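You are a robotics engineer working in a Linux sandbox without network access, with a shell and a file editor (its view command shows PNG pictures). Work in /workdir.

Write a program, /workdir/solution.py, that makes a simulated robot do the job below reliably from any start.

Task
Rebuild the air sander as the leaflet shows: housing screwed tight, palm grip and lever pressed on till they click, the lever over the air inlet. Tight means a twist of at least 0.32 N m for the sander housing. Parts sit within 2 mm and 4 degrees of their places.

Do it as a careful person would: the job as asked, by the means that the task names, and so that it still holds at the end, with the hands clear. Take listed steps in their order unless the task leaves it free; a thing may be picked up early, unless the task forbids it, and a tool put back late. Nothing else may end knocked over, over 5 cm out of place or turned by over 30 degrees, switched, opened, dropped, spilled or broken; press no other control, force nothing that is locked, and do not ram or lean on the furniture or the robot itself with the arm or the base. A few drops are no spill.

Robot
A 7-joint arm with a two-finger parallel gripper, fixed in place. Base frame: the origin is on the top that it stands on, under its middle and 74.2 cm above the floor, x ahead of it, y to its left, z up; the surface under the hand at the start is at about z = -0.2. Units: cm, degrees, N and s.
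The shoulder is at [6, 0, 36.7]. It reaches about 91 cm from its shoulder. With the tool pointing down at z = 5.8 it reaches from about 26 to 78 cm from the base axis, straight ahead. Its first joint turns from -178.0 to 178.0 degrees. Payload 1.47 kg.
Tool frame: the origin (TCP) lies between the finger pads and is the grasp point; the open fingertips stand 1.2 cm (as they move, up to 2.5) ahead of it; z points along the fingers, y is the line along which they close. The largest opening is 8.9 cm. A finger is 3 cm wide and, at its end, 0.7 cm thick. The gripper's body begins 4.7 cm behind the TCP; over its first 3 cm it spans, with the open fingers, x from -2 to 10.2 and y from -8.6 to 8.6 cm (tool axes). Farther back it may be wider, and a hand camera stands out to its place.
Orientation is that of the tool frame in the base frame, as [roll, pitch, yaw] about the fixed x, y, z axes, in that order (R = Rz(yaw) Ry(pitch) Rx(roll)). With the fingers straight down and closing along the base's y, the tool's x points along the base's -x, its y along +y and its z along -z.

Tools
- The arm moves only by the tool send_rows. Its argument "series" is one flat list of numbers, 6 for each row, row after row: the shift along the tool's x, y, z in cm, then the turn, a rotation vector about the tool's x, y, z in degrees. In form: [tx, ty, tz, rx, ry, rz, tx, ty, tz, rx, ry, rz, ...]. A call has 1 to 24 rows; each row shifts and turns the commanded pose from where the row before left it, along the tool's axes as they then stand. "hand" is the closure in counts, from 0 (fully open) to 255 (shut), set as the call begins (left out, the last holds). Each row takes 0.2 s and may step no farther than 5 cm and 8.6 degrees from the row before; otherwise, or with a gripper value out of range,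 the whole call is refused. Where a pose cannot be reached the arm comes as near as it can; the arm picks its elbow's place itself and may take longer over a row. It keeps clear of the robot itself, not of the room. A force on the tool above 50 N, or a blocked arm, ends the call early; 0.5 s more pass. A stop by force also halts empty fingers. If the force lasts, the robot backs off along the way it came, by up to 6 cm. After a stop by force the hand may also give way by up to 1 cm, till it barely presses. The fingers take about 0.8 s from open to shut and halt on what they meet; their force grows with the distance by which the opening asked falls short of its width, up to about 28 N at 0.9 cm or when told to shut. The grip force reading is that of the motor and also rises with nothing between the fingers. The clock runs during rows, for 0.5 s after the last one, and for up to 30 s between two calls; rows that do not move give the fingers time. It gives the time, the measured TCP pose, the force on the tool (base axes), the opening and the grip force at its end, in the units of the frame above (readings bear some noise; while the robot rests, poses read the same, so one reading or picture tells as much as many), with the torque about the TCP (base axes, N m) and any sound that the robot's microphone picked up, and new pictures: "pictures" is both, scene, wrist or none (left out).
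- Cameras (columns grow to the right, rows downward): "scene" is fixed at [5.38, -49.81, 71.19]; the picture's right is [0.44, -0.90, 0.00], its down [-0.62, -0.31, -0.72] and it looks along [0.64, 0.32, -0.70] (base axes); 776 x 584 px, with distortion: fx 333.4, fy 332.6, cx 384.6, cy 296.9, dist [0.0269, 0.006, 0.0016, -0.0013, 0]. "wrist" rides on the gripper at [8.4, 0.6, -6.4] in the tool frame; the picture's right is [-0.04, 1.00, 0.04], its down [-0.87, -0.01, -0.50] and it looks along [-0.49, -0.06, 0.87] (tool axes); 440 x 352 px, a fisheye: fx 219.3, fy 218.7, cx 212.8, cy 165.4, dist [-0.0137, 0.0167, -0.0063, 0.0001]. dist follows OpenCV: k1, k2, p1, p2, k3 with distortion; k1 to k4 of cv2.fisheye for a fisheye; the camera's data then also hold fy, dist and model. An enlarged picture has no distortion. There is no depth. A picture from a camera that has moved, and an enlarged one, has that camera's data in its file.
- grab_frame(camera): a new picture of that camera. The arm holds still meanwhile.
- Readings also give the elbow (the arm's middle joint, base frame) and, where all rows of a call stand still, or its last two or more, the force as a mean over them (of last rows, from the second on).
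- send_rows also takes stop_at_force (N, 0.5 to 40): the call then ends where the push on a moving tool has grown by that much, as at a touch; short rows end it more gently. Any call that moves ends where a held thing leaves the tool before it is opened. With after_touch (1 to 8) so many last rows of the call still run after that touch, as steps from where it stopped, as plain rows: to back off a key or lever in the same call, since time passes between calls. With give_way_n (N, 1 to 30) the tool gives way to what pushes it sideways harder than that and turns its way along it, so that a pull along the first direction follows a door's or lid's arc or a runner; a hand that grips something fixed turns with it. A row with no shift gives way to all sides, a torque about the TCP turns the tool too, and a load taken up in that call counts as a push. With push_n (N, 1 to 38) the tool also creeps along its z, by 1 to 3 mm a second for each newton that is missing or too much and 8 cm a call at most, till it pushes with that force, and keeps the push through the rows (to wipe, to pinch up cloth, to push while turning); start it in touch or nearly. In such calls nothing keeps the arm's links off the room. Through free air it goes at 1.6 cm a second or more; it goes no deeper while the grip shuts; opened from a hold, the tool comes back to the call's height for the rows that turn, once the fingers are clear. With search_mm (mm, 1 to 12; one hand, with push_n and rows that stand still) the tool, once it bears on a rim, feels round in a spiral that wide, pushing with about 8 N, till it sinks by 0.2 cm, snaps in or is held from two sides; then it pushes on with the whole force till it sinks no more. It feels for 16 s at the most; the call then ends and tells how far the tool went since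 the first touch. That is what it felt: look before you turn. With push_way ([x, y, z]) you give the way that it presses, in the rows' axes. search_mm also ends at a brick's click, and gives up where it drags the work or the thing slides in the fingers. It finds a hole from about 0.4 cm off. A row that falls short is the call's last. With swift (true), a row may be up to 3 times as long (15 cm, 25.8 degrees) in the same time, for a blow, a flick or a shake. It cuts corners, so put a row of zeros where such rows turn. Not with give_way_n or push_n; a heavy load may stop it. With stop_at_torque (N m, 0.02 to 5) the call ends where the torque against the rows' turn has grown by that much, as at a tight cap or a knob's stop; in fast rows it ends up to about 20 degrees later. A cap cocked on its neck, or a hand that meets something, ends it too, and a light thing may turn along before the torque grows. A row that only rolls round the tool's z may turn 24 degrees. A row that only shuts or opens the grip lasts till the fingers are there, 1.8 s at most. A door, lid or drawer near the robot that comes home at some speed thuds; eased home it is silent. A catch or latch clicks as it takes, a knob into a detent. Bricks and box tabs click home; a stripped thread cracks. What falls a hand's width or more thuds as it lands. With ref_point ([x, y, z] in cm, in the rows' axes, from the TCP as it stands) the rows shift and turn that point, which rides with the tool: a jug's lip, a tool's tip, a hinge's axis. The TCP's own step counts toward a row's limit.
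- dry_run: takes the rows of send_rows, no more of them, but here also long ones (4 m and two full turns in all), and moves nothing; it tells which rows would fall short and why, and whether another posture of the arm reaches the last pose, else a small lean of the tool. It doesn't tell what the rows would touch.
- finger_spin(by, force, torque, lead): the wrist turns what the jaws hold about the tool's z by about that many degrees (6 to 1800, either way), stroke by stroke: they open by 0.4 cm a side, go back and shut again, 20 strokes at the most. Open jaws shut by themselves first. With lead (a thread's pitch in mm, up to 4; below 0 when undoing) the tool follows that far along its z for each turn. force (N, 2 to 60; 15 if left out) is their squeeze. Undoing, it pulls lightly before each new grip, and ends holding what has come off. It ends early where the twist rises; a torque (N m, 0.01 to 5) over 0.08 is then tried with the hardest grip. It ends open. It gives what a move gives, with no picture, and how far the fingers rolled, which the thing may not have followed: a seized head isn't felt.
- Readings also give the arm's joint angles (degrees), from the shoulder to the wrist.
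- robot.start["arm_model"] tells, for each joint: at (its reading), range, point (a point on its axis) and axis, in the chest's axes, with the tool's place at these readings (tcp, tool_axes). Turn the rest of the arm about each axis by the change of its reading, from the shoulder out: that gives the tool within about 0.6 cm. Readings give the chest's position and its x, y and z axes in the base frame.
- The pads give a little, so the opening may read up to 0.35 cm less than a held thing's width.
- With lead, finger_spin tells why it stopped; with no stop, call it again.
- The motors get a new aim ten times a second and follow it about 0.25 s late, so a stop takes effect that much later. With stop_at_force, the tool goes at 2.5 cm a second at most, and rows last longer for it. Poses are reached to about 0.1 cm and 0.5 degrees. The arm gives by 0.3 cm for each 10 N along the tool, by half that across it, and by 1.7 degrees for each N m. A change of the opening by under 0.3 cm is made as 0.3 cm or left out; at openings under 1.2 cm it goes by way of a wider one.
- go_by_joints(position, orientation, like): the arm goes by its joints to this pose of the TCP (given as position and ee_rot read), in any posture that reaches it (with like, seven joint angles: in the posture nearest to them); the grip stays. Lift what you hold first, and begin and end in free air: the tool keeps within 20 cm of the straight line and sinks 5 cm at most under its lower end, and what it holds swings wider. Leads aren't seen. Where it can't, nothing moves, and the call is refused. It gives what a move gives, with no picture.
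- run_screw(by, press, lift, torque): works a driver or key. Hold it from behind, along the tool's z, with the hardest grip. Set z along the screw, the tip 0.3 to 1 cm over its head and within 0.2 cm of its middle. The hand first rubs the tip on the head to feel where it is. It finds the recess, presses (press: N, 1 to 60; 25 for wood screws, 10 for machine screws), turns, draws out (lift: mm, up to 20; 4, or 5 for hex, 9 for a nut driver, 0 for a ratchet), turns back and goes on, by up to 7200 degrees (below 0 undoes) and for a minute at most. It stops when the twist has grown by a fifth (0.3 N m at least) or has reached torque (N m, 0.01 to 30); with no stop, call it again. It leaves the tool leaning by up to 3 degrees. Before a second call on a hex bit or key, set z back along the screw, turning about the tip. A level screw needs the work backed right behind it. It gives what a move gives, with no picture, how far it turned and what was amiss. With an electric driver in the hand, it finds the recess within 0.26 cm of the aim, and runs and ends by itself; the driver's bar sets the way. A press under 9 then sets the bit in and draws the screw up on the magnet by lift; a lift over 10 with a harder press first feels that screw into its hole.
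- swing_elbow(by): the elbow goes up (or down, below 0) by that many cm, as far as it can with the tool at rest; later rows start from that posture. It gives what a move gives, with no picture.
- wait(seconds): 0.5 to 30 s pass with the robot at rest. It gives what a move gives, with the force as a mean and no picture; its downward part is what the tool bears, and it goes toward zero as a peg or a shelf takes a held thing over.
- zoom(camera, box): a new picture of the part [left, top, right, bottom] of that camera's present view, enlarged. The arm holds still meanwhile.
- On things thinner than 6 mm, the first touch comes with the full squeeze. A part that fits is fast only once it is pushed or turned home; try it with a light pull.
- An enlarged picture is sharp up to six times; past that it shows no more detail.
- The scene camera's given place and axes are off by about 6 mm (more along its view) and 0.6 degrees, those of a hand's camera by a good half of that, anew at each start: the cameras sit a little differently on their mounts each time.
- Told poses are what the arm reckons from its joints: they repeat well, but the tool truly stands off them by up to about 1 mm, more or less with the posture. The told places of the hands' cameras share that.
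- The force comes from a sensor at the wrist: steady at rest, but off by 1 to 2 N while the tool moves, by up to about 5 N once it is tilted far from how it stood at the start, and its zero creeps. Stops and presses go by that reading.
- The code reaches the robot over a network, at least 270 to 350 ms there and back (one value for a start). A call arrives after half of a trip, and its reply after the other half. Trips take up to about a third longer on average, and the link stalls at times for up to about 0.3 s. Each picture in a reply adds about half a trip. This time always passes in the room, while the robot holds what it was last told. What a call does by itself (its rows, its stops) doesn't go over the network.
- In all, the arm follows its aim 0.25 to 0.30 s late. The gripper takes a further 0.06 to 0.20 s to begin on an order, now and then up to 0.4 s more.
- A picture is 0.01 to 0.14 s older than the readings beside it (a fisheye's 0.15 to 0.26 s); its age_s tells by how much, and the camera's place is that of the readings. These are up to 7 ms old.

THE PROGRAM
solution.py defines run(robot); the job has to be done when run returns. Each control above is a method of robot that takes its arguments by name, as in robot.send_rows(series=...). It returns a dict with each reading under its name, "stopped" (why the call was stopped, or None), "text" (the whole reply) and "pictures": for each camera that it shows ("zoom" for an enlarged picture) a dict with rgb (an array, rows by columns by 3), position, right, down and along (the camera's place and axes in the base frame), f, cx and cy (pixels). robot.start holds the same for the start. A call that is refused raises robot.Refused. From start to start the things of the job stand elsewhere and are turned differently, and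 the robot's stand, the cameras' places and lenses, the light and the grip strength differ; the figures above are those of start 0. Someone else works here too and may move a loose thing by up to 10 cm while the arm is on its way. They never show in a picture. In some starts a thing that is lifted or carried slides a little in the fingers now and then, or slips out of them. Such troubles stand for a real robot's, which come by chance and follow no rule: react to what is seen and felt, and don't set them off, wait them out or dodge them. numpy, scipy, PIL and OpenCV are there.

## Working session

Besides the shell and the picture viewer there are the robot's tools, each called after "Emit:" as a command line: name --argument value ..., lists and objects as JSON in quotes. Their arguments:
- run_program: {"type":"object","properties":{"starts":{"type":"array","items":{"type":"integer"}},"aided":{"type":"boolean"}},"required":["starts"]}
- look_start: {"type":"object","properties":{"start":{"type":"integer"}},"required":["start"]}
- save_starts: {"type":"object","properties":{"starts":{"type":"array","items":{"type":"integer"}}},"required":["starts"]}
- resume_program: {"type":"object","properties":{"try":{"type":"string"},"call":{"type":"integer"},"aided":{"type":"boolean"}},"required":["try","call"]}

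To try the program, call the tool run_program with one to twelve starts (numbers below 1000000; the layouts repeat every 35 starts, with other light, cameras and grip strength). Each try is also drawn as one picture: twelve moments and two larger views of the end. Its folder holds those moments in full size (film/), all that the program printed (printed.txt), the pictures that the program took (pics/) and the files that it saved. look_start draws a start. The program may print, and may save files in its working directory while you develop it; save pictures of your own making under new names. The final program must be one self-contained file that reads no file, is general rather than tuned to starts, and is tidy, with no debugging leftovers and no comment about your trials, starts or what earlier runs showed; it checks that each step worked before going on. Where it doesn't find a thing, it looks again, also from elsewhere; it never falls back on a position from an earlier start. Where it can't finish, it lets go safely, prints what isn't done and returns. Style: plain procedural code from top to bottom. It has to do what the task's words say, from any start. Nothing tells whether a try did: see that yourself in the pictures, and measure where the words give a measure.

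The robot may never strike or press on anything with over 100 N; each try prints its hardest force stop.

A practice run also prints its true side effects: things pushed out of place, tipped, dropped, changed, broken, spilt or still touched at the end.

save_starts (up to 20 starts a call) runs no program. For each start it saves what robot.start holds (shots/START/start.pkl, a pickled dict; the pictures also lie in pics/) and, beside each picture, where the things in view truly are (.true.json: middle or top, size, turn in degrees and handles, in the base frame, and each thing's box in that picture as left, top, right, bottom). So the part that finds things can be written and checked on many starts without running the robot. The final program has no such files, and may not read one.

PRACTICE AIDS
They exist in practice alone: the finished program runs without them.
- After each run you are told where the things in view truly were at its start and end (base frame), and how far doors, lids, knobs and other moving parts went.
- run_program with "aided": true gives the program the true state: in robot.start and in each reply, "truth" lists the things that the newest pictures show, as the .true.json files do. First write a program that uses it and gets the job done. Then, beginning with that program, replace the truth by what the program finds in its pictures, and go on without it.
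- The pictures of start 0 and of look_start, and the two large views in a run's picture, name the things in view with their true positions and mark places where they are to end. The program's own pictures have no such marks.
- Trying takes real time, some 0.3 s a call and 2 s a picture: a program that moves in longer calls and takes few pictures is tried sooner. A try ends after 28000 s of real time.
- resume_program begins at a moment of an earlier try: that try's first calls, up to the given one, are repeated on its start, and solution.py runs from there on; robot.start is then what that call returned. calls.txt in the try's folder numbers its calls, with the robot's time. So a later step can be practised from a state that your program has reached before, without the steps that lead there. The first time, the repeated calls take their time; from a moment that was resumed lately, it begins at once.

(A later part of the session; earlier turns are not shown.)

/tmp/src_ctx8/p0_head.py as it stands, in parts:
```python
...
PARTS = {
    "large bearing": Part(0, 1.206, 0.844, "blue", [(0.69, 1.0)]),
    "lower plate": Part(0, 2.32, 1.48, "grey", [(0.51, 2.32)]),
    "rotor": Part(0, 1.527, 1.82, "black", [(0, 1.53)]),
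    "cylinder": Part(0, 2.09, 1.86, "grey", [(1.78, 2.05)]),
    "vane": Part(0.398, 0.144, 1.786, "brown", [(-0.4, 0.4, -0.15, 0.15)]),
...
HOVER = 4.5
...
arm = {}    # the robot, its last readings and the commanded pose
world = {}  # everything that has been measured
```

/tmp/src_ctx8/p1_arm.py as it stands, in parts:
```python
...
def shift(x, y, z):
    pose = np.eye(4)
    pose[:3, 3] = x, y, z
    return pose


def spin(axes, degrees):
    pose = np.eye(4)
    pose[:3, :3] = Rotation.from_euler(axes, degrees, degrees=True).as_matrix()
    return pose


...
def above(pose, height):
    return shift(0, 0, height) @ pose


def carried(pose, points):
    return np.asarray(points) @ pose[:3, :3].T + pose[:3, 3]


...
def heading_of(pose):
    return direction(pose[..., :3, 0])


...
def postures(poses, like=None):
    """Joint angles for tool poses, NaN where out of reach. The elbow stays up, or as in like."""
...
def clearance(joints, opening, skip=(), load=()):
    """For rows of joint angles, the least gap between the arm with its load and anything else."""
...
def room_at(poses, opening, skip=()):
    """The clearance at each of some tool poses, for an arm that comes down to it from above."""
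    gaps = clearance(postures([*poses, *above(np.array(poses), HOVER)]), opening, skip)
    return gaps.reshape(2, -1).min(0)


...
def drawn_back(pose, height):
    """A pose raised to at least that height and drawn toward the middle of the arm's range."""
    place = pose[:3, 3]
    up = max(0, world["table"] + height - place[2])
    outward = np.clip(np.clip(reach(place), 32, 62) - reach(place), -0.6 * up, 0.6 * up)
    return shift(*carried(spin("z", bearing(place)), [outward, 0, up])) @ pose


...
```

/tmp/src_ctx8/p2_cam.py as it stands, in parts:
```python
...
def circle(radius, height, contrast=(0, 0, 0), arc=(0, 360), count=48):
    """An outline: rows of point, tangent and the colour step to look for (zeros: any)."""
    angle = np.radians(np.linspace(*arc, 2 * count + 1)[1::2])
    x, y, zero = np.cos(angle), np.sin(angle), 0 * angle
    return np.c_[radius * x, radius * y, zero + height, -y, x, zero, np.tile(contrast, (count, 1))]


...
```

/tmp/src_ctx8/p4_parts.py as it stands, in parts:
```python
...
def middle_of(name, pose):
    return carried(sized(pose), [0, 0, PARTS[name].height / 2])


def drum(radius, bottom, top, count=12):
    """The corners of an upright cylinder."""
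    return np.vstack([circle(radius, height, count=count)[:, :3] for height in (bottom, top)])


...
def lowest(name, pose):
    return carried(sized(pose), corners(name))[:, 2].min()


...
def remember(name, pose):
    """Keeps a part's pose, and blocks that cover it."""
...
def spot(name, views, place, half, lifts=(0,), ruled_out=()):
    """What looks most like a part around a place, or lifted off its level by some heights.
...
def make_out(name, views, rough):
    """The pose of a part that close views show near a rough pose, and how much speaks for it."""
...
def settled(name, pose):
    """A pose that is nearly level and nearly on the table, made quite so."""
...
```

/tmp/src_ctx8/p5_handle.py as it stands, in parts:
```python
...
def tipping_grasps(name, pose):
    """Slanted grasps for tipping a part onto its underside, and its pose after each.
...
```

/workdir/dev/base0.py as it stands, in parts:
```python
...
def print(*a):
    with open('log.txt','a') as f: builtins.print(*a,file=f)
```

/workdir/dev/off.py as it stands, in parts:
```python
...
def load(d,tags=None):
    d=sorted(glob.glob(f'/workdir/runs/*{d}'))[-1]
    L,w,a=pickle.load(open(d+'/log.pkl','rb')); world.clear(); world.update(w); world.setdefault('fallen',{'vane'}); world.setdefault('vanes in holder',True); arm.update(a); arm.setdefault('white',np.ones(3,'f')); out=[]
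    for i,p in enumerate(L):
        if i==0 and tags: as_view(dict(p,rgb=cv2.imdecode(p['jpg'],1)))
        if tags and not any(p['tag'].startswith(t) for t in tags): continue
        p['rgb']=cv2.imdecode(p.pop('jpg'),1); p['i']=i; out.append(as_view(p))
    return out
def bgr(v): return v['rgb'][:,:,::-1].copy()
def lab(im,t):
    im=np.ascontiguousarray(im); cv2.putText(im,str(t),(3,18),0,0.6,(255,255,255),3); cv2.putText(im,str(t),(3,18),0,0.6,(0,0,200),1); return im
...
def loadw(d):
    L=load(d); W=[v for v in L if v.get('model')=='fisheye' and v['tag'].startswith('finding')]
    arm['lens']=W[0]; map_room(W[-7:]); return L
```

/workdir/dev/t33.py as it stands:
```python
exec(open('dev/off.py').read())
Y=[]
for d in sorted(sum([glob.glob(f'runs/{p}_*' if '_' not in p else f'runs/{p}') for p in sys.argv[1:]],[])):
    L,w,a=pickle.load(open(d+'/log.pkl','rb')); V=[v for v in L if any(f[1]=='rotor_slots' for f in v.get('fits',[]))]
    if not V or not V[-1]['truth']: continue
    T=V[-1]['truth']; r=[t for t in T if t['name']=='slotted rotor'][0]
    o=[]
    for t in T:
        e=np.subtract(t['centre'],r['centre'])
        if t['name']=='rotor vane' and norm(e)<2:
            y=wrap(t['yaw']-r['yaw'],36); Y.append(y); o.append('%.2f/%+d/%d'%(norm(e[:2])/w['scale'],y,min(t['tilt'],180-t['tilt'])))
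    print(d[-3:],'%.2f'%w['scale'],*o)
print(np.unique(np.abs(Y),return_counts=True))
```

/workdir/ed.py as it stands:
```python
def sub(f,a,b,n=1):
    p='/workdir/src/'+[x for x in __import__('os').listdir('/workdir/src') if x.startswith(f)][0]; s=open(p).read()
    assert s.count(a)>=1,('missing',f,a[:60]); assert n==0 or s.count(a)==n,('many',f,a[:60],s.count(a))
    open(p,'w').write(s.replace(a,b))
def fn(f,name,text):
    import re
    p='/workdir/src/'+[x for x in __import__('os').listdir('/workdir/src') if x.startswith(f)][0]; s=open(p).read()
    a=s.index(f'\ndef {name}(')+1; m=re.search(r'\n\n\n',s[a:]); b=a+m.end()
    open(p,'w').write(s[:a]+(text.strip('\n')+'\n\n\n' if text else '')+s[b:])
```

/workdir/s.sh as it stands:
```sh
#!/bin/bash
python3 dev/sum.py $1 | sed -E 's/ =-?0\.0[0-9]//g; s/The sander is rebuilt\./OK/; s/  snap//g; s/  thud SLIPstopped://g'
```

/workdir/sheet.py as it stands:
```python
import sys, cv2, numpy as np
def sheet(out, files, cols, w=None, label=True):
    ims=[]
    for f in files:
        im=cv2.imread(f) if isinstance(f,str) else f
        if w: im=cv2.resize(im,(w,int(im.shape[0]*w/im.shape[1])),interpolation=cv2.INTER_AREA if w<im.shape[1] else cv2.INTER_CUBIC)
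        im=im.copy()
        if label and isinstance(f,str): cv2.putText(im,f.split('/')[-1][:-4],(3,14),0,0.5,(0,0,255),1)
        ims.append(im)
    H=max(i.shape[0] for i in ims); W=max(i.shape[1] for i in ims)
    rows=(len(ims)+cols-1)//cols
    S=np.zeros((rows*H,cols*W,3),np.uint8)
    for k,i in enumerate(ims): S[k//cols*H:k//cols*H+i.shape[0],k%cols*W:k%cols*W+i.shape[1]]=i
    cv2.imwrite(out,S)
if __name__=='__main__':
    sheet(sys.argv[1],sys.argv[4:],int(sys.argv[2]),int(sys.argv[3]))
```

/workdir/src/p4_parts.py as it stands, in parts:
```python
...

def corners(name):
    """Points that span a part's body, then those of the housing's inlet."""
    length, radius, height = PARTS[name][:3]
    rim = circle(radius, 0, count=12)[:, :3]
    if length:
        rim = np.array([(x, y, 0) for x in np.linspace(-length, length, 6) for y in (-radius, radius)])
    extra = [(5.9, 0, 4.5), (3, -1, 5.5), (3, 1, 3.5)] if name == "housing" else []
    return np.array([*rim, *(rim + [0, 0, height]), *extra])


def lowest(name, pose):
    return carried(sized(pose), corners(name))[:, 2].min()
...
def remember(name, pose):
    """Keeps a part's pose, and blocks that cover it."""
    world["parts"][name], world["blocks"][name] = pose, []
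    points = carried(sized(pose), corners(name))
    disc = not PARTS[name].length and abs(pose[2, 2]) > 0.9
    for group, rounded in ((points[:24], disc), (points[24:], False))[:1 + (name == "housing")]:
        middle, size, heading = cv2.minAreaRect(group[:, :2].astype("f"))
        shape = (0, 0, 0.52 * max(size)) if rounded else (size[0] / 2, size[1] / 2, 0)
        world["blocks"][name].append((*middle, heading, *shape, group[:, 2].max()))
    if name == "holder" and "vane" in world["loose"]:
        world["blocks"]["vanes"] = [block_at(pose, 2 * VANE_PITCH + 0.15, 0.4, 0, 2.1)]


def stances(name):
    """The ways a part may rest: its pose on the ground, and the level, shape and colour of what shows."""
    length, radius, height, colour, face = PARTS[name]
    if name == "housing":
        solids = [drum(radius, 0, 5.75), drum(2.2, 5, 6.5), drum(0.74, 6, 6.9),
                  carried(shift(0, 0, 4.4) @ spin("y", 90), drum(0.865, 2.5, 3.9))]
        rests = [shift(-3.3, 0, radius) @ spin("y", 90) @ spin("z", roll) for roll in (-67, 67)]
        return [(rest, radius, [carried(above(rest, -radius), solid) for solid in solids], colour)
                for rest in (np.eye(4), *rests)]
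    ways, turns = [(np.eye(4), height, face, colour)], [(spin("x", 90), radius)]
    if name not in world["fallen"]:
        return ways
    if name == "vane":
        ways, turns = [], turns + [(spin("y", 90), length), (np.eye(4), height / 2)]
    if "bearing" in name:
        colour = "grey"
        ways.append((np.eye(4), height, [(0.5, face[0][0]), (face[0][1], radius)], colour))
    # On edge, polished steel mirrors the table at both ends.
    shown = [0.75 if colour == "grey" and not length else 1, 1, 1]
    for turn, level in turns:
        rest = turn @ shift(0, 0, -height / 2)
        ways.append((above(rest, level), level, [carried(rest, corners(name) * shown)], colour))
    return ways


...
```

```bash
cd /workdir && ./s.sh 044; python3 dev/t33.py 044; cat lg.sh; awk '/===== housing/,0' runs/044_start343/log.txt | grep -vE "^#[0-9]+ [0-9.]+ (go_b|wait)|^travel" | cut -c1-170 | head -120
```

```text
340 L25 OK |LB i|LEP i|R i|C mv10 i|V i i i i i|UEP i|SB i|H tip i 0.470|PG i|L i|E
341 L26 OK |LB i|LEP i|R i|C i|V i i i i i|UEP i|SB i F50#499|H mv30 tip i 0.460|PG i|L feel 10.870 i|E
342 L27 OK |LB i|LEP i|R i|C i|V i i i i i|UEP SLIP#429 lost i|SB i|H tip i 0.440|PG i|L mv22 i|E
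343 L28 Not done: housing |LB i|LEP mv10 i|R i|C SLIP#247 lost s i|V i i i i i|UEP i|SB i F50#658|H mv2 mv1 mv1 mv1 mv1 mv2 mv1 mv1 mv1 mv1 mv1 mv1|E
344 L29 OK |LB mv10 i|LEP i|R i|C mv20 i|V i i i i i|UEP i|SB i|H tip i 0.460|PG mv22 i|L mv10 feel 10.790 i|E
345 L30 OK |LB i|LEP i|R i|C i|V i i i i i|UEP i|SB i|H tip feel 9.340 i 0.480|PG i|L feel 10.960 i|E REF#697 REF#699 REF#701
346 L31 OK |LB i|LEP i|R i|C i|V i i i mv10 SLIP#393 lost i i|UEP feel 8.280 i|SB mv40 i F50#574|H mv54 tip i 0.480|PG i SLIP#758|L i|E mv14
347 L32 OK |LB i|LEP feel 7.640 i|R i|C aside i|V i mv120 i i i i|UEP feel 8.260 i|SB feel 8.580 i|H mv4 tip i 0.480|PG i|L feel 11.060 i feel 10.750+|E mv53
348 L33 OK |LB i|LEP i|R i|C mv10 i|V i i SLIP#357 lost mv13 tip i i i|UEP i|SB i|H tip i 0.460|PG i SLIP#798|L mv10 feel 10.980 i|E
349 L34 OK |LB i|LEP i|R SLIP#192 lost i|C SLIP#252 lost SLIP#272 lost i|V i i i i mv0 i|UEP i|SB i|H tip i 0.460|PG i SLIP#759|L feel 10.820 i|E mv3 SLIP#822 lost
350 L0 OK |LB i|LEP i|R i|C mv16 i|V i i SLIP#356 lost mv27 tip noway tip noway tip noway tip noway i s tip noway tip noway tip noway tip noway mv10 tip noway tip noway tip noway tip noway i s tip noway tip noway tip noway tip noway tip noway tip noway tip noway tip i|UEP i|SB i F50#1169|H tip i 0.480|PG i|L i|E mv3
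351 L1 OK |LB i|LEP i|R i|C i|V i i mv10 SLIP#364 lost mv38 nogrip mv30 tip i i i|UEP feel 8.210 i|SB i|H mv4 tip i 0.450|PG i =-0.11|L feel 10.910 i|E mv11
340 1.01 1.18/+1/0 1.15/+1/0 1.15/+0/0 1.07/+0/0 1.07/+0/0
341 1.04 1.18/+0/0 1.10/-1/0 1.18/+0/0 1.06/+0/0 1.13/+0/0
342 1.02 1.09/+1/0 1.08/+1/0 1.22/+0/0 1.05/+2/0 1.18/+1/0
343 1.04 1.15/+0/0 1.07/-1/0 1.12/+1/0 1.15/+0/0 1.09/+0/0
344 1.06 1.15/-1/0 1.16/-1/0 1.07/+0/0 1.10/-1/0 1.03/-1/0
345 1.01 1.04/-1/0 0.99/-1/0 1.21/-1/0 1.04/-2/0 1.16/-2/0
346 1.01 1.10/+0/0 1.12/+0/0 1.19/+1/0 1.02/+1/0 1.10/+1/0
347 1.07 1.16/-1/0 1.06/-1/0 1.13/-1/0 1.13/-3/0 1.09/-1/0
348 1.06 1.13/+0/0 1.07/+2/0 1.10/+1/0 1.07/+2/0 1.19/+2/0
349 1.03 1.07/+1/0 1.01/+0/0 1.20/+0/0 1.13/+1/0 1.18/+0/0
350 1.01 1.12/-2/0 1.19/-2/0 1.09/-2/0 1.12/+0/0 1.12/-2/0
351 1.07 1.14/-1/0 1.17/+1/0 1.13/+1/0 1.07/+1/0 1.09/+1/0
(array([0., 1., 2., 3.]), array([19, 30, 10,  1]))
#!/bin/bash
# lg.sh start [grep pattern]
d=$(ls -d runs/*_start$1 | tail -1); echo $d
if [ -n "$2" ]; then grep -E "$2" $d/log.txt | cut -c1-${W:-170}; else grep -vE '^#|^travel|^vane |^press|^spot' $d/log.txt | cut -c1-${W:-170}; fi
===== housing
#661 1149.7 send [40.07, 25.46, 13.31] F [-0.6, -0.3, -0.2] Tz 0.000 w 8.870 {'hand': 0} 
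#664 pic 120 zoom housing
spot housing 0.964 [58.652 39.613  2.211] 90.000
#665 pic 121 zoom housing
#668 pic 122 zoom housing
fit housing 0.953 0.917 90.000 0.053 TRUE err [-0.8 -0.7  0.8] yaw -2 tilt 90
fit housing 0.826 0.828 90.000 0.053 TRUE err [-10.7 -30.2   0.8] yaw 178 tilt 90
fit housing 0.459 0.089 0.681 0.009 TRUE err [ -6.8 -24.3  18.8] yaw -129 tilt 90
move housing cost 2.831 opening 8.231
#669 1162.1 send [46.7, 31.01, 18.15] F [-0.3, 0.3, -0.3] Tz -0.030 w 8.210 {'hand': 19} 
#673 pic 123 zoom housing
again housing 0.797
#674 1168.8 send [56.95, 40.09, 6.88] F [-0.4, -0.2, -0.2] Tz 0.010 w 8.210  
#675 1171.7 send [56.9, 40.02, 3.2] F [-0.5, -0.4, 0.0] Tz 0.010 w 8.210 {'stop_at_force': 4} 
#676 1173.8 send [56.93, 40.03, 3.23] F [-0.8, -0.5, 0.0] Tz 0.000 w 5.600 {'hand': 255} 
#677 1175.3 send [56.94, 40.0, 4.43] F [-0.6, -0.3, -1.5] Tz 0.010 w 5.600  
#678 1177.5 send [56.94, 40.06, 7.7] F [-0.5, -0.4, -1.3] Tz 0.000 w 5.640 {'stop_at_force': 10} 
#680 1180.9 send [50.4, 38.05, 7.77] F [-0.6, -0.5, -0.1] Tz 0.010 w 5.600 {'stop_at_force': 3}  | stopped in row 2: TOUCH
#681 1182.8 send [50.4, 38.06, 7.77] F [-0.6, -0.2, -0.2] Tz 0.010 w 6.840 {'hand': 60} 
#682 1184.7 send [50.38, 38.01, 14.51] F [-0.6, -0.1, -0.6] Tz 0.010 w 6.840  
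#683 1186.5 send [50.39, 38.0, 14.51] F [-0.4, -0.2, -0.5] Tz 0.000 w 8.870 {'hand': 0} 
#686 pic 124 zoom housing
spot housing 0.564 [50.152 38.953  2.211] 90.000
#687 pic 125 zoom housing
#690 pic 126 zoom housing
fit housing 0.526 0.618 90.000 0.053 TRUE err [ -8.9 -20.8  -5.2] yaw 123 tilt 130
fit housing 0.525 0.617 90.000 0.053 TRUE err [13.3 -4.2 -5.2] yaw -56 tilt 130
fit housing 0.454 0.168 0.144 0.009 TRUE err [-5.1  3.4 12.5] yaw -52 tilt 130
#696 pic 127 zoom housing
fit housing 0.590 0.663 90.000 0.053 TRUE err [-1.  -1.5 -5.2] yaw 2 tilt 130
fit housing 0.543 0.630 90.000 0.053 TRUE err [ -1.4 -31.   -5.2] yaw 169 tilt 130
fit housing 0.425 0.101 0.153 0.008 TRUE err [ 8.  -1.7 12.6] yaw -9 tilt 130
move housing cost 1.762 opening 8.231
#697 1208.7 send [51.44, 40.54, 23.84] F [-0.8, -0.7, -0.1] Tz 0.010 w 8.210 {'hand': 19} 
#700 pic 128 zoom housing
again housing 0.755
#701 1213.4 send [49.86, 37.8, 6.82] F [-0.5, -0.4, 0.0] Tz 0.010 w 8.210  
#702 1216.3 send [49.87, 37.81, 3.25] F [-0.6, -0.2, -0.2] Tz 0.010 w 8.210 {'stop_at_force': 4} 
#703 1218.7 send [49.9, 37.86, 3.31] F [-1.4, -0.9, 2.3] Tz 0.000 w 5.640 {'hand': 255} 
#704 1220.1 send [49.82, 37.78, 4.4] F [-0.4, -0.7, -1.3] Tz 0.010 w 5.640  
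#705 1222.5 send [49.85, 37.78, 7.76] F [-0.6, -0.2, -1.2] Tz 0.010 w 5.640 {'stop_at_force': 10} 
#707 1227.8 send [50.38, 37.96, 4.04] F [-0.7, -0.5, -1.2] Tz 0.010 w 5.640 {'stop_at_force': 3} 
#708 1230.7 send [50.47, 38.06, 3.3] F [-0.4, -0.3, -0.1] Tz 0.020 w 5.640 {'stop_at_force': 3}  | stopped in row 9: TOUCH
#709 1232.8 send [50.43, 37.98, 3.29] F [-0.5, -0.3, -0.4] Tz 0.010 w 6.840 {'hand': 59} 
#710 1234.7 send [50.41, 38.05, 10.08] F [-0.7, -0.1, -0.6] Tz 0.010 w 6.840  
#711 1236.1 send [50.37, 38.02, 10.03] F [-0.4, -0.5, -0.4] Tz 0.010 w 8.870 {'hand': 0} 
#714 pic 129 zoom housing
spot housing 0.548 [51.696 38.252  2.211] 90.000
#715 pic 130 zoom housing
#718 pic 131 zoom housing
fit housing 0.547 0.633 90.000 0.053 TRUE err [15.3 -9.8 -6.2] yaw -66 tilt 130
fit housing 0.521 0.615 90.000 0.053 TRUE err [-10.    3.8  -6.2] yaw -16 tilt 130
fit housing 0.467 0.196 0.311 0.013 TRUE err [-8.3  3.8 11.8] yaw -41 tilt 130
#724 pic 132 zoom housing
fit housing 0.595 0.666 90.000 0.053 TRUE err [-3.5 -1.9 -6.2] yaw 5 tilt 130
fit housing 0.519 0.614 90.000 0.053 TRUE err [ -3.5 -33.   -6.2] yaw -175 tilt 130
fit housing 0.417 0.175 0.169 0.012 TRUE err [-9.   3.4 11.7] yaw -47 tilt 130
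move housing cost 1.975 opening 8.231
#725 1258.5 send [53.0, 39.76, 23.78] F [-0.4, -0.6, -0.3] Tz 0.010 w 8.210 {'hand': 19} 
#728 pic 133 zoom housing
again housing 0.777
#729 1263.4 send [51.18, 37.31, 6.84] F [-0.6, -0.5, -0.2] Tz 0.010 w 8.210  
#730 1266.4 send [51.18, 37.26, 3.21] F [-0.7, -0.4, -0.2] Tz 0.010 w 8.210 {'stop_at_force': 4} 
#731 1268.7 send [51.15, 37.27, 3.25] F [-0.7, -0.2, -0.3] Tz 0.010 w 5.640 {'hand': 255} 
#732 1270.2 send [51.1, 37.21, 4.43] F [-0.6, -0.4, -1.1] Tz 0.000 w 5.640  
#733 1272.5 send [51.16, 37.27, 7.75] F [-0.6, -0.4, -1.4] Tz 0.000 w 5.640 {'stop_at_force': 10} 
#735 1277.5 send [50.26, 37.51, 3.95] F [-0.5, -0.3, -1.4] Tz 0.010 w 5.640 {'stop_at_force': 3} 
#736 1280.2 send [50.29, 37.54, 3.23] F [-0.8, -0.3, -0.2] Tz 0.020 w 5.640 {'stop_at_force': 3}  | stopped in row 8: TOUCH
#737 1282.0 send [50.28, 37.43, 3.24] F [-0.5, -0.3, -0.2] Tz 0.010 w 6.840 {'hand': 59} 
#738 1283.9 send [50.3, 37.5, 10.04] F [-0.8, -0.5, -0.2] Tz 0.000 w 6.840  
#739 1285.6 send [50.3, 37.5, 10.0] F [-0.8, -0.3, -0.3] Tz 0.000 w 8.870 {'hand': 0} 
#742 pic 134 zoom housing
spot housing 0.552 [51.086 38.022  2.211] 90.000
#743 pic 135 zoom housing
#746 pic 136 zoom housing
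fit housing 0.587 0.661 90.000 0.053 TRUE err [-9.8  1.  -6.2] yaw -16 tilt 130
fit housing 0.585 0.660 90.000 0.053 TRUE err [ 3.3  0.2 -6.2] yaw -19 tilt 130
fit housing 0.467 0.184 0.541 0.033 TRUE err [-8.6  1.  12.1] yaw -45 tilt 130
#752 pic 137 zoom housing
fit housing 0.600 0.670 90.000 0.053 TRUE err [-0.9 -1.1 -6.2] yaw -3 tilt 130
fit housing 0.538 0.626 90.000 0.053 TRUE err [  4.  -30.5  -6.2] yaw 166 tilt 130
fit housing 0.430 0.077 0.338 -0.013 TRUE err [ 3.9  0.6 11.5] yaw -2 tilt 130
move housing cost 1.497 opening 8.231
#753 1308.0 send [52.39, 39.58, 23.78] F [-0.4, -0.4, -0.5] Tz 0.000 w 8.210 {'hand': 19} 
#756 pic 138 zoom housing
again housing 0.799
#757 1312.8 send [50.81, 37.58, 6.86] F [-0.5, -0.2, -0.2] Tz 0.010 w 8.210  
#758 1315.4 send [50.86, 37.57, 3.23] F [-0.9, -0.2, -0.2] Tz 0.010 w 8.210 {'stop_at_force': 4} 
#759 1317.8 send [50.85, 37.54, 3.26] F [-0.5, -0.1, 0.0] Tz 0.000 w 5.600 {'hand': 255} 
#760 1319.3 send [50.76, 37.48, 4.42] F [-0.5, -0.4, -1.1] Tz 0.000 w 5.600  
#761 1321.7 send [50.8, 37.52, 7.78] F [-0.4, -0.2, -1.3] Tz 0.000 w 5.600 {'stop_at_force': 10} 
#763 1327.2 send [50.34, 37.82, 4.02] F [-0.5, -0.2, -0.9] Tz 0.000 w 5.600 {'stop_at_force': 3} 
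#764 1330.0 send [50.41, 37.82, 3.25] F [-0.3, -0.2, 0.2] Tz 0.010 w 5.600 {'stop_at_force': 3}  | stopped in row 9: TOUCH
#765 1332.2 send [50.32, 37.84, 3.27] F [-0.5, -0.5, -0.1] Tz 0.010 w 6.800 {'hand': 60} 
#766 1334.1 send [50.32, 37.78, 9.99] F [-0.3, -0.2, 0.1] Tz 0.000 w 6.800  
#767 1335.8 send [50.35, 37.81, 10.03] F [-0.4, -0.5, -0.2] Tz 0.000 w 8.870 {'hand': 0} 
#770 pic 139 zoom housing
spot housing 0.576 [51.898 38.087  2.211] 90.000
#771 pic 140 zoom housing
#774 pic 141 zoom housing
fit housing 0.557 0.640 90.000 0.053 TRUE err [-2.1  8.3 -5.2] yaw -37 tilt 130
fit housing 0.553 0.637 90.000 0.053 TRUE err [-17.6 -18.6  -5.2] yaw 143 tilt 130
fit housing 0.455 0.113 0.237 0.044 TRUE err [ 4.6  1.5 12.9] yaw -7 tilt 130
#780 pic 142 zoom housing
fit housing 0.588 0.661 90.000 0.053 TRUE err [-2.  -1.7 -5.2] yaw -2 tilt 130
fit housing 0.536 0.625 90.000 0.053 TRUE err [  0.5 -31.1  -5.2] yaw 168 tilt 130
fit housing 0.432 0.082 0.469 -0.024 TRUE err [ 7.8  0.9 12.4] yaw -13 tilt 130
move housing cost 1.692 opening 8.231
#781 1358.3 send [53.21, 39.66, 23.82] F [-0.3, -0.5, -0.3] Tz 0.000 w 8.210 {'hand': 19} 
#784 pic 143 zoom housing
again housing 0.792
#785 1363.1 send [51.42, 37.3, 6.87] F [-0.6, -0.2, -0.3] Tz 0.000 w 8.210  
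#786 1366.0 send [51.45, 37.24, 3.23] F [-0.6, -0.3, 0.0] Tz 0.000 w 8.210 {'stop_at_force': 4} 
#787 1368.2 send [51.42, 37.28, 3.28] F [0.5, -0.6, 2.1] Tz 0.000 w 5.570 {'hand': 255} 
#788 1369.7 send [51.46, 37.24, 4.43] F [-0.7, -0.5, -1.4] Tz 0.000 w 5.570  
#789 1372.0 send [51.41, 37.2, 7.72] F [-0.7, -0.4, -1.5] Tz 0.000 w 5.570 {'stop_at_force': 10} 
#791 1377.5 send [50.43, 37.99, 3.87] F [-0.7, -0.4, -1.2] Tz 0.000 w 5.570 {'stop_at_force': 3} 
#792 1379.9 send [50.43, 38.04, 3.3] F [-0.5, -0.4, -0.1] Tz 0.010 w 5.570 {'stop_at_force': 3}  | stopped in row 7: TOUCH
#793 1381.8 send [50.43, 38.04, 3.3] F [-0.6, -0.6, -0.2] Tz 0.000 w 6.800 {'hand': 61} 
```

```bash
cd /workdir && grep -n -A8 "^#678" runs/044_start343/log.txt | cut -c1-200; cat dev/show.py; python3 - <<'E'
exec(open('dev/off.py').read())
L=load('044_start343',['housing'])
ims=[lab(cv2.resize(bgr(v),(400,400)),v['i']) for v in L[:8]]
cv2.imwrite('v/a.png',np.vstack([np.hstack(ims[:4]),np.hstack(ims[4:])]))
for v in L[:8]:
    print(v['i'],[(t['centre'],t['tilt'],t['yaw']) for t in v['truth'] if 'housing' in t['name']])
print(world['foot'],world['scale'])
E
```

```text
997:#678 1177.5 send [56.94, 40.06, 7.7] F [-0.5, -0.4, -1.3] Tz 0.000 w 5.640 {'stop_at_force': 10} 
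998-travel [50.374 38.049  7.73 ] ends [7.559 7.664] gap 2.000 via 0
999-#679 1179.6 go_b [50.36, 38.08, 7.77] F [-0.8, -0.2, 0.2] Tz 0.010 w 5.600 [41 43  0 99  0 38 59] 
1000-#680 1180.9 send [50.4, 38.05, 7.77] F [-0.6, -0.5, -0.1] Tz 0.010 w 5.600 {'stop_at_force': 3}  | stopped in row 2: TOUCH
1001-#681 1182.8 send [50.4, 38.06, 7.77] F [-0.6, -0.2, -0.2] Tz 0.010 w 6.840 {'hand': 60} 
1002-#682 1184.7 send [50.38, 38.01, 14.51] F [-0.6, -0.1, -0.6] Tz 0.010 w 6.840  
1003-#683 1186.5 send [50.39, 38.0, 14.51] F [-0.4, -0.2, -0.5] Tz 0.000 w 8.870 {'hand': 0} 
1004-travel [46.475 33.37  19.955] ends [ 8.527 12.297] gap 2.000 via 0
1005-#684 1188.8 go_b [46.43, 33.35, 19.98] F [-0.6, -0.3, 0.0] Tz 0.000 w 8.870 [ 38  12   1 132  -2  18   2] 
exec(open('dev/off.py').read())
# show.py start sel [cols width]; sel: a-b,c or fit:<caller> or name:<part>
L=load('start'+sys.argv[1]); sel=sys.argv[2]; ims=[]
if ':' in sel:
    k,w=sel.split(':'); V=[v for v in L if any(f[{'name':0,'fit':1}[k]]==w for f in v.get('fits',[]))]
else:
    V=[]
    for s in sel.split(','):
        if s.startswith('last'): V+=L[-int(s[4:]):]
        else: a=[int(x) for x in s.split('-')]; V+=L[a[0]:a[-1]+1]
for v in V:
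    im=bgr(v)
    for n,who,g,f,P in v.get('fits',[]):
        v['rgb']=im[:,:,::-1]; im=drawfit(v,n,P)
    ims.append(lab(im,f"{v['i']} {v['tag']} "+' '.join(f"{f[3]:.2f}" for f in v.get('fits',[]))))
sheet('v/a.png',ims,int(sys.argv[3]) if len(sys.argv)>3 else 5,int(sys.argv[4]) if len(sys.argv)>4 else 320)
120 [([59.2, 41.0, 1.5], 90, 73.0)]
121 [([59.2, 41.0, 1.5], 90, 73.0)]
122 [([59.2, 41.0, 1.5], 90, 73.0)]
123 [([59.2, 41.0, 1.5], 90, 73.0)]
124 [([51.6, 39.7, 2.1], 130, 94.0)]
125 [([51.6, 39.7, 2.1], 130, 94.0)]
126 [([51.6, 39.7, 2.1], 130, 94.0)]
127 [([51.6, 39.7, 2.1], 130, 94.0)]
[40.072 25.475 -0.605] 1.043577814157179
```

View /workdir/v/a.png

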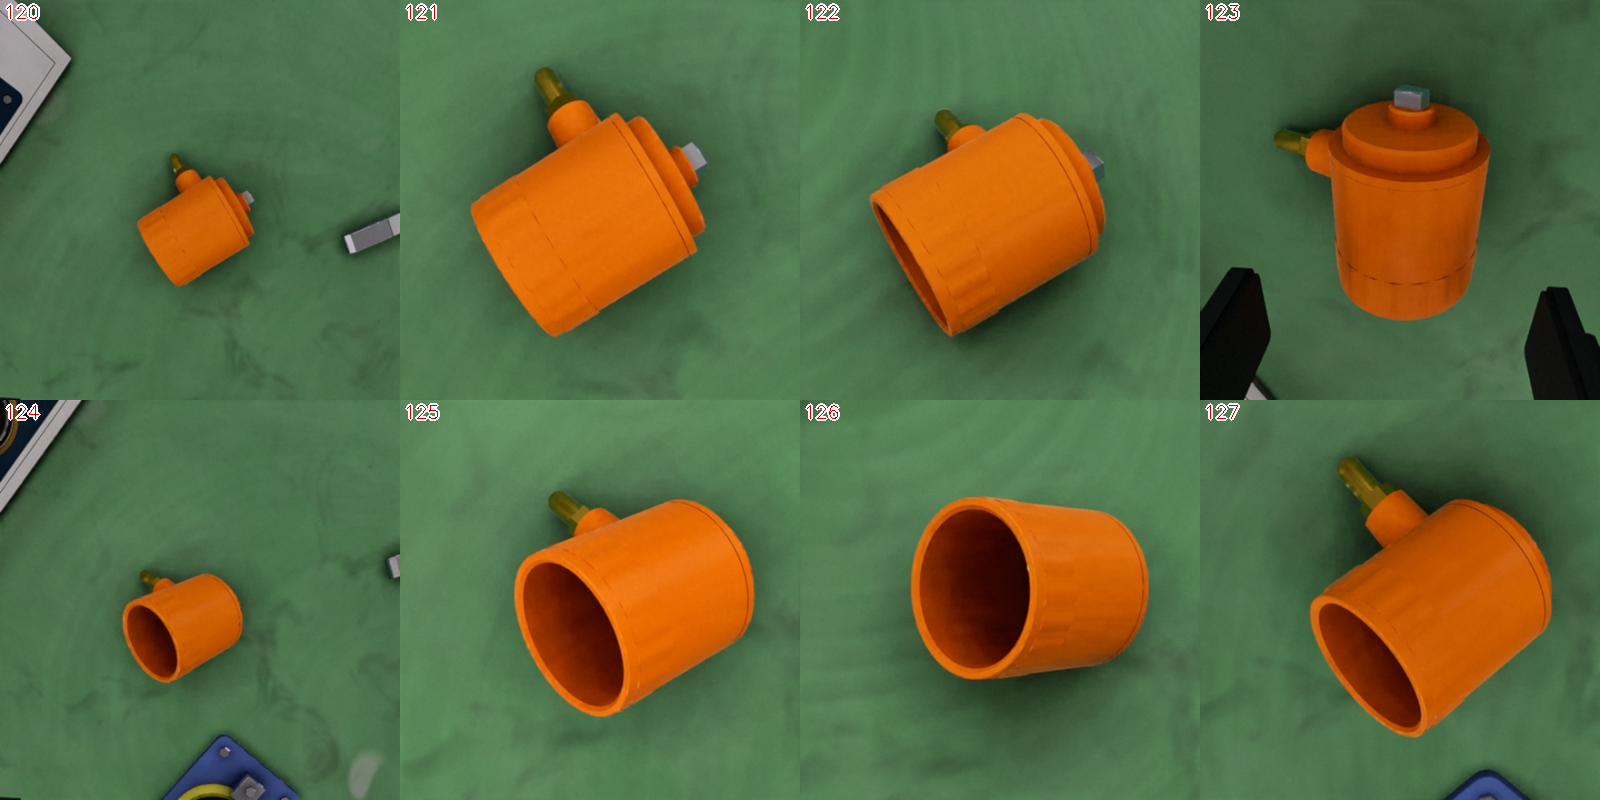

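```bash
cd /workdir && grep -B6 -m3 "EV noway" runs/044_start350/log.txt | cut -c1-170; grep -B1 "EV noway" runs/044_start350/log.txt | grep travel; grep -B2 -A1 REFUSED runs/044_start345/log.txt | cut -c1-420; grep -c "EV noway" runs/04[0-4]*/log.txt | grep -v ":0"
```

```text
fit vane 0.933 0.932 90.000 -0.068 TRUE err [-0.7 -0.4  0.1] yaw -0 tilt 90
fit vane 0.784 0.775 86.046 -0.390 TRUE err [-0.6 -0.3  0.2] yaw 9 tilt 90
fit vane 0.522 0.314 4.133 -0.406 TRUE err [ 1.7 -4.1  4.4] yaw 78 tilt 90
EV tip
#406 703.0 send [45.96, 1.27, 21.64] F [1.2, -0.2, -0.2] Tz -0.010 w 2.600 {'hand': 180} 
travel [43.299  3.507  6.773] ends [12.738  2.761] gap -0.345 via 26
EV noway
--
fit vane 0.940 0.943 90.000 -0.008 TRUE err [-0.7 -0.2  0.6] yaw -0 tilt 90
fit vane 0.795 0.793 87.050 -0.347 TRUE err [-0.7 -0.2  0.5] yaw 6 tilt 90
fit vane 0.525 0.324 7.511 -0.657 TRUE err [ 1.  -3.7  2.1] yaw 85 tilt 90
EV tip
#424 737.4 send [45.87, 1.29, 21.68] F [1.2, -0.1, -0.3] Tz -0.010 w 2.650 {'hand': 180} 
travel [43.299  3.52   6.773] ends [12.738  2.756] gap -0.346 via 26
EV noway
--
fit vane 0.936 0.922 90.000 -0.098 TRUE err [-0.8 -0.3 -0.2] yaw 0 tilt 90
fit vane 0.787 0.763 85.527 -0.327 TRUE err [-0.3 -0.2  0.9] yaw 10 tilt 90
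fit vane 0.518 0.321 7.629 -0.713 TRUE err [ 0.9 -3.6  1.5] yaw 85 tilt 90
EV tip
#442 771.2 send [45.86, 1.37, 21.65] F [1.2, -0.3, -0.1] Tz -0.020 w 2.600 {'hand': 180} 
travel [43.282  3.516  6.773] ends [12.679  2.773] gap -0.326 via 26
EV noway
travel [43.299  3.507  6.773] ends [12.738  2.761] gap -0.345 via 26
travel [43.299  3.52   6.773] ends [12.738  2.756] gap -0.346 via 26
travel [43.282  3.516  6.773] ends [12.679  2.773] gap -0.326 via 26
travel [43.314  3.523  6.773] ends [12.709  2.746] gap -0.357 via 26
travel [43.282  3.531  6.773] ends [12.679  2.774] gap -0.319 via 26
travel [43.296  3.529  6.773] ends [12.709  2.752] gap -0.347 via 26
travel [43.279  3.523  6.773] ends [12.738  2.789] gap -0.303 via 26
travel [43.316  3.515  6.773] ends [12.679  2.776] gap -0.323 via 26
travel [43.304  3.526  6.773] ends [12.768  2.743] gap -0.359 via 26
travel [43.286  3.526  6.773] ends [12.708  2.752] gap -0.348 via 26
travel [43.296  3.505  6.773] ends [12.709  2.751] gap -0.358 via 26
travel [43.282  3.519  6.773] ends [12.768  2.784] gap -0.311 via 26
travel [43.268  3.509  6.773] ends [12.679  2.795] gap -0.302 via 26
travel [43.3    3.525  6.773] ends [12.679  2.762] gap -0.336 via 26
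travel [43.312  3.513  6.773] ends [12.768  2.74 ] gap -0.368 via 26
travel [43.272  3.512  6.773] ends [12.739  2.788] gap -0.309 via 26
travel [43.287  3.528  6.773] ends [12.679  2.771] gap -0.323 via 26
travel [43.301  3.527  6.773] ends [12.679  2.719] gap -0.388 via 26
travel [43.304  3.508  6.773] ends [12.679  2.742] gap -0.368 via 26
#696 1185.5 send [23.14, -37.92, 15.95] F [0.1, 1.3, 0.4] Tz -0.050 w 8.870 {'hand': 0} 
travel [ 20.928 -31.672  36.901] ends [ 4.657 10.422] gap 2.000 via 0
#697 REFUSED go_by_joints {'position': [20.928489791698517, -31.672030975499336, 36.900708057192794], 'orientation': [180.0, -17.999999999999986, -65.78464977851864], 'like': [-64.5857673431513, -39.625616216593116, 0.0, 149.90780809262455, -0.471973370233884, 51.727907287985666, 1.422615018203544]} it found no way there; nothing moved
#698 1187.5 go_b [22.83, -36.01, 27.8] F [-0.4, 1.5, 0.5] Tz -0.060 w 8.870 [-65 -16   0 145   0  42  10] 
#699 REFUSED go_by_joints {'position': [20.928489791698517, -31.672030975499336, 36.900708057192794], 'orientation': [180.0, -17.999999999999986, -65.78464977851864], 'like': [-64.5857673431513, -39.625616216593116, 0.0, 149.90780809262455, -0.471973370233884, 51.727907287985666, 1.422615018203544]} it found no way there; nothing moved
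#700 1189.2 go_b [22.01, -34.04, 32.74] F [-0.3, 1.2, 0.0] Tz -0.070 w 8.870 [-66 -28   1 148   0  47   5] 
#701 REFUSED go_by_joints {'position': [20.928489791698517, -31.672030975499336, 36.900708057192794], 'orientation': [180.0, -17.999999999999986, -65.78464977851864], 'like': [-64.5857673431513, -39.625616216593116, 0.0, 149.90780809262455, -0.471973370233884, 51.727907287985666, 1.422615018203544]} it found no way there; nothing moved
travel [ 17.13  -35.013  36.901] ends [10.537 12.726] gap 2.000 via 0
runs/044_start350/log.txt:19
```

```bash
cd /workdir && python3 - <<'E'
exec(open('dev/off.py').read())
L=load('044_start343',['housing']); V={v['i']:v for v in L}
views=[V[125],V[126],V[127]]
radius=PARTS['housing'].radius
solids = [drum(radius, 0, 5.75), drum(2.2, 5, 6.5), drum(0.74, 6, 6.9), carried(shift(0, 0, 4.4) @ spin("y", 90), drum(0.865, 2.5, 3.9))]
for tilt in (124,130,138,146):
  for roll in (-67,-54,-40,40,54,67):
    turn=spin("y",tilt)@spin("z",roll)@shift(0,0,-3.3)
    low=min(carried(turn,s)[:,2].min() for s in solids)
    rest=above(turn,-low)
    stances=lambda n:[(rest, radius, [carried(above(rest, -radius), s) for s in solids], 'orange')]
    s,P=spot('housing',views,np.array([51,38,world['table']]),8)[0]
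    print(tilt,roll,round(-low,2),round(s,3),heading_of(P).round(),middle_of('housing',P),lowest('housing',P)-world['table'])
E
```

```text
124 -67 3.6 0.871 -125.0 [51.636 38.348  2.868] -1.045234240088264
124 -54 3.59 0.872 -134.0 [51.636 38.348  2.863] -1.044122758338527
124 -40 3.76 0.88 -145.0 [51.636 38.348  3.039] -0.8875610359122243
124 40 3.76 0.914 102.0 [51.636 38.348  3.039] -0.8875610359122243
124 54 3.59 0.935 91.0 [51.636 38.348  2.863] -1.044122758338527
124 67 3.6 0.92 83.0 [51.64  38.358  2.868] -1.045234240088264
130 -67 3.73 0.86 -127.0 [51.607 38.359  2.962] -1.1052870364851597
130 -54 3.72 0.868 -137.0 [51.607 38.359  2.957] -1.1042600089459962
130 -40 3.74 0.879 -149.0 [51.607 38.359  2.972] -1.1076465143880745
130 40 3.74 0.904 103.0 [51.599 38.341  2.972] -1.1076465143880745
130 54 3.72 0.919 92.0 [51.603 38.35   2.957] -1.104260008945998
130 67 3.73 0.922 85.0 [51.611 38.369  2.962] -1.1052870364851588
138 -67 3.84 0.787 -128.0 [51.815 38.385  3.026] -1.1664253047833493
138 -54 3.83 0.793 -141.0 [51.809 38.369  3.022] -1.1655282085819503
138 -40 3.84 0.812 -156.0 [51.805 38.361  3.035] -1.1684862803495195
138 40 3.84 0.816 106.0 [51.803 38.356  3.035] -1.1684862803495195
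138 54 3.83 0.84 100.0 [51.818 38.144  3.022] -1.1655282085819503
138 67 3.84 0.838 89.0 [51.568 38.144  3.026] -1.1664253047833502
146 -67 3.87 0.718 -138.0 [51.746 38.366  3.02 ] -1.2048604313130487
146 -54 3.87 0.706 -147.0 [51.753 38.379  3.017] -1.204110727406538
146 -40 3.88 0.742 -162.0 [51.75  38.373  3.028] -1.2065827899974029
146 40 3.88 0.714 100.0 [51.731 38.341  3.028] -1.2065827899974029
146 54 3.87 0.74 93.0 [51.746 38.366  3.017] -1.204110727406537
146 67 3.87 0.722 86.0 [51.758 38.391  3.02 ] -1.2048604313130504
```

```bash
cd /workdir && python3 - <<'E'
from ed import *
fn('p4','corners','''
def corners(name):
    """Points that span a part. The last three of the housing's are those of its inlet."""
    length, radius, height = PARTS[name][:3]
    if name == "housing":
        return np.array([*drum(radius, 0, 5.75), *circle(2.2, 6.5, count=12)[:, :3], (0, 0, height),
                         (5.9, 0, 4.5), (3, -1, 5.5), (3, 1, 3.5)])
    if length:
        return np.array(list(product(np.linspace(-length, length, 6), (-radius, radius), (0, height))))
    return drum(radius, 0, height)
''')
sub('p4','''    for group, rounded in ((points[:24], disc), (points[24:], False))[:1 + (name == "housing")]:
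''','''    groups = [(points[:-3], disc), (points[-3:], False)] if name == "housing" else [(points, disc)]
    for group, rounded in groups:
''')
sub('p4','''        rests = [shift(-3.3, 0, radius) @ spin("y", 90) @ spin("z", roll) for roll in (-67, 67)]
''','''        slants = [(90, 67), (126, 54), (146, 40)] if name in world["fallen"] else [(90, 67)]
        turns = [spin("zy", (side * roll, tilt)) @ shift(0, 0, -3.3) for tilt, roll in slants for side in (-1, 1)]
        rests = [above(turn, -carried(turn, corners(name))[:, 2].min()) for turn in turns]
''')
E
grep -n "corners(" src/p*.py | cut -c1-150; grep -B12 -m1 "EV noway" runs/044_start350/log.txt | grep -E "go_b|pic"; python3 - <<'E'
exec(open('/workdir/dev/off.py').read())
L=loadw('044_start350')
v=[v for v in L if 'rough' in v and v['call']<406][-1]
world.update(v['rough'][3]); print(v['i'],list(world['blocks']))
m,P=make_out('vane',[L[i] for i in v['rough'][2]],v['rough'][1]); P=settled('vane',P); remember('vane',P)
arm.update(pose=v['pose'],width=2.6,load=[],misses=0); arm['joints']=postures([v['pose']])[0]
g,e,o=tipping_grasps('vane',P); print(room_at(g,o,['vane']))
goal=above(g[room_at(g,o,['vane']).argmax()],HOVER)
start,last=arm['joints'],postures([goal])[0]; print(start,last)
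for height in (0, 9, 14, 19, 26, 36, 48, 56):
    out, back = drawn_back(arm["pose"], height), drawn_back(goal, height)
    stops = np.array([start, postures([out], start)[0], postures([back])[0], last])
    print(height,stops[2].round(),clearance(stops,2.6))
    stops = stops[~np.isnan(stops[:, 0])]
    print('   ',[clearance(np.linspace(a,b,30),2.6).min().round(1) for a,b in zip(stops,stops[1:])],[clearance(np.linspace(a,b,30),2.6,['stand']).min().round(1) for a,b in zip(stops,stops[1:])])
E
```

```text
src/p4_parts.py:17:def corners(name):
src/p4_parts.py:29:    return carried(sized(pose), corners(name))[:, 2].min()
src/p4_parts.py:44:    points = carried(sized(pose), corners(name))
src/p4_parts.py:63:        rests = [above(turn, -carried(turn, corners(name))[:, 2].min()) for turn in turns]
src/p4_parts.py:78:        ways.append((above(rest, level), level, [carried(rest, corners(name) * shown)], colour))
src/p4_parts.py:214:        solid = carried(inv(level) @ sized(pose), corners("vane"))
src/p4_parts.py:227:    points = np.array([*carried(sized(pose), corners(name)), middle])
src/p5_handle.py:27:    heights = carried(sized(pose), corners(name))[:, 2]
src/p5_handle.py:53:        shown = covered(view, carried(sized(pose), corners(name)[:24]))
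src/p5_handle.py:115:    arm["load"] = [np.c_[carried(sized(held), corners(name)), np.full(len(corners(name)), 0.3)]]
src/p5_handle.py:132:    points = (sized(poses) @ np.c_[corners(name), np.ones(len(corners(name)))].T)[:, :3].swapaxes(1, 2)
src/p5_handle.py:184:    heights, floor = carried(sized(pose), corners(name))[:, 2], floor_for(name, pose)
#402 pic 74 zoom vanes
#403 696.1 go_b [45.99, 1.25, 21.66] F [1.3, -0.1, -0.1] Tz -0.010 w 8.830 [  8   0  -6 135   0  50   0] 
#405 pic 75 zoom vanes
75 ['stand', 'work', 'shaft', 'plate', 'clamps', 'bolts', 'lever', 'upper plate', 'housing', 'holder', 'vanes', 'small bearing', 'palm grip', 'vane']
fit vane 0.9356233 0.9336948 90.000 -0.068 
fit vane 0.78428733 0.7791422 85.940 -0.390 
fit vane 0.521531 0.3135224 4.141 -0.404 
[0.897 2.579]
[  1.859   0.395   0.    135.126  -0.04   50.382  -0.217] [ 34.399  40.097   0.    126.49  -62.403  69.691 166.769]
0 [ 34.  40.   0. 126. -62.  70. 167.] [11.673 11.673  2.771  2.771]
    [np.float64(11.7), np.float64(-1.0), np.float64(2.8)] [np.float64(11.7), np.float64(-1.0), np.float64(2.8)]
9 [ 35.  36.   0. 128. -62.  71. 165.] [11.673 11.673  2.163  2.771]
    [np.float64(11.7), np.float64(-1.5), np.float64(2.2)] [np.float64(11.7), np.float64(-1.5), np.float64(2.2)]
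14 [ 35.  27.   0. 132. -60.  73. 160.] [11.673 11.673  0.817  2.771]
    [np.float64(11.7), np.float64(-1.6), np.float64(0.8)] [np.float64(11.7), np.float64(-1.6), np.float64(0.8)]
19 [ 36.  19.   0. 134. -58.  77. 155.] [11.673 11.673  0.692  2.771]
    [np.float64(11.7), np.float64(-0.4), np.float64(0.3)] [np.float64(11.7), np.float64(-0.4), np.float64(0.3)]
26 [ 37.   8.   0. 135. -55.  83. 146.] [11.673 11.855  3.269  2.771]
    [np.float64(11.6), np.float64(3.2), np.float64(-0.3)] [np.float64(11.6), np.float64(3.2), np.float64(-0.3)]
36 [ 38.  -3.   0. 131. -54.  92. 135.] [11.673 16.213  9.35   2.771]
    [np.float64(11.2), np.float64(8.9), np.float64(-1.5)] [np.float64(11.2), np.float64(8.9), np.float64(-1.5)]
48 [ 40. -10.   0. 120. -55. 104. 121.] [11.673 17.265  9.35   2.771]
    [np.float64(10.5), np.float64(8.9), np.float64(-2.8)] [np.float64(10.5), np.float64(8.9), np.float64(-2.8)]
56 [ 41. -11.   0. 110. -58. 111. 111.] [11.673 17.265  9.35   2.771]
    [np.float64(9.8), np.float64(8.8), np.float64(-3.9)] [np.float64(9.8), np.float64(8.8), np.float64(-3.9)]
```

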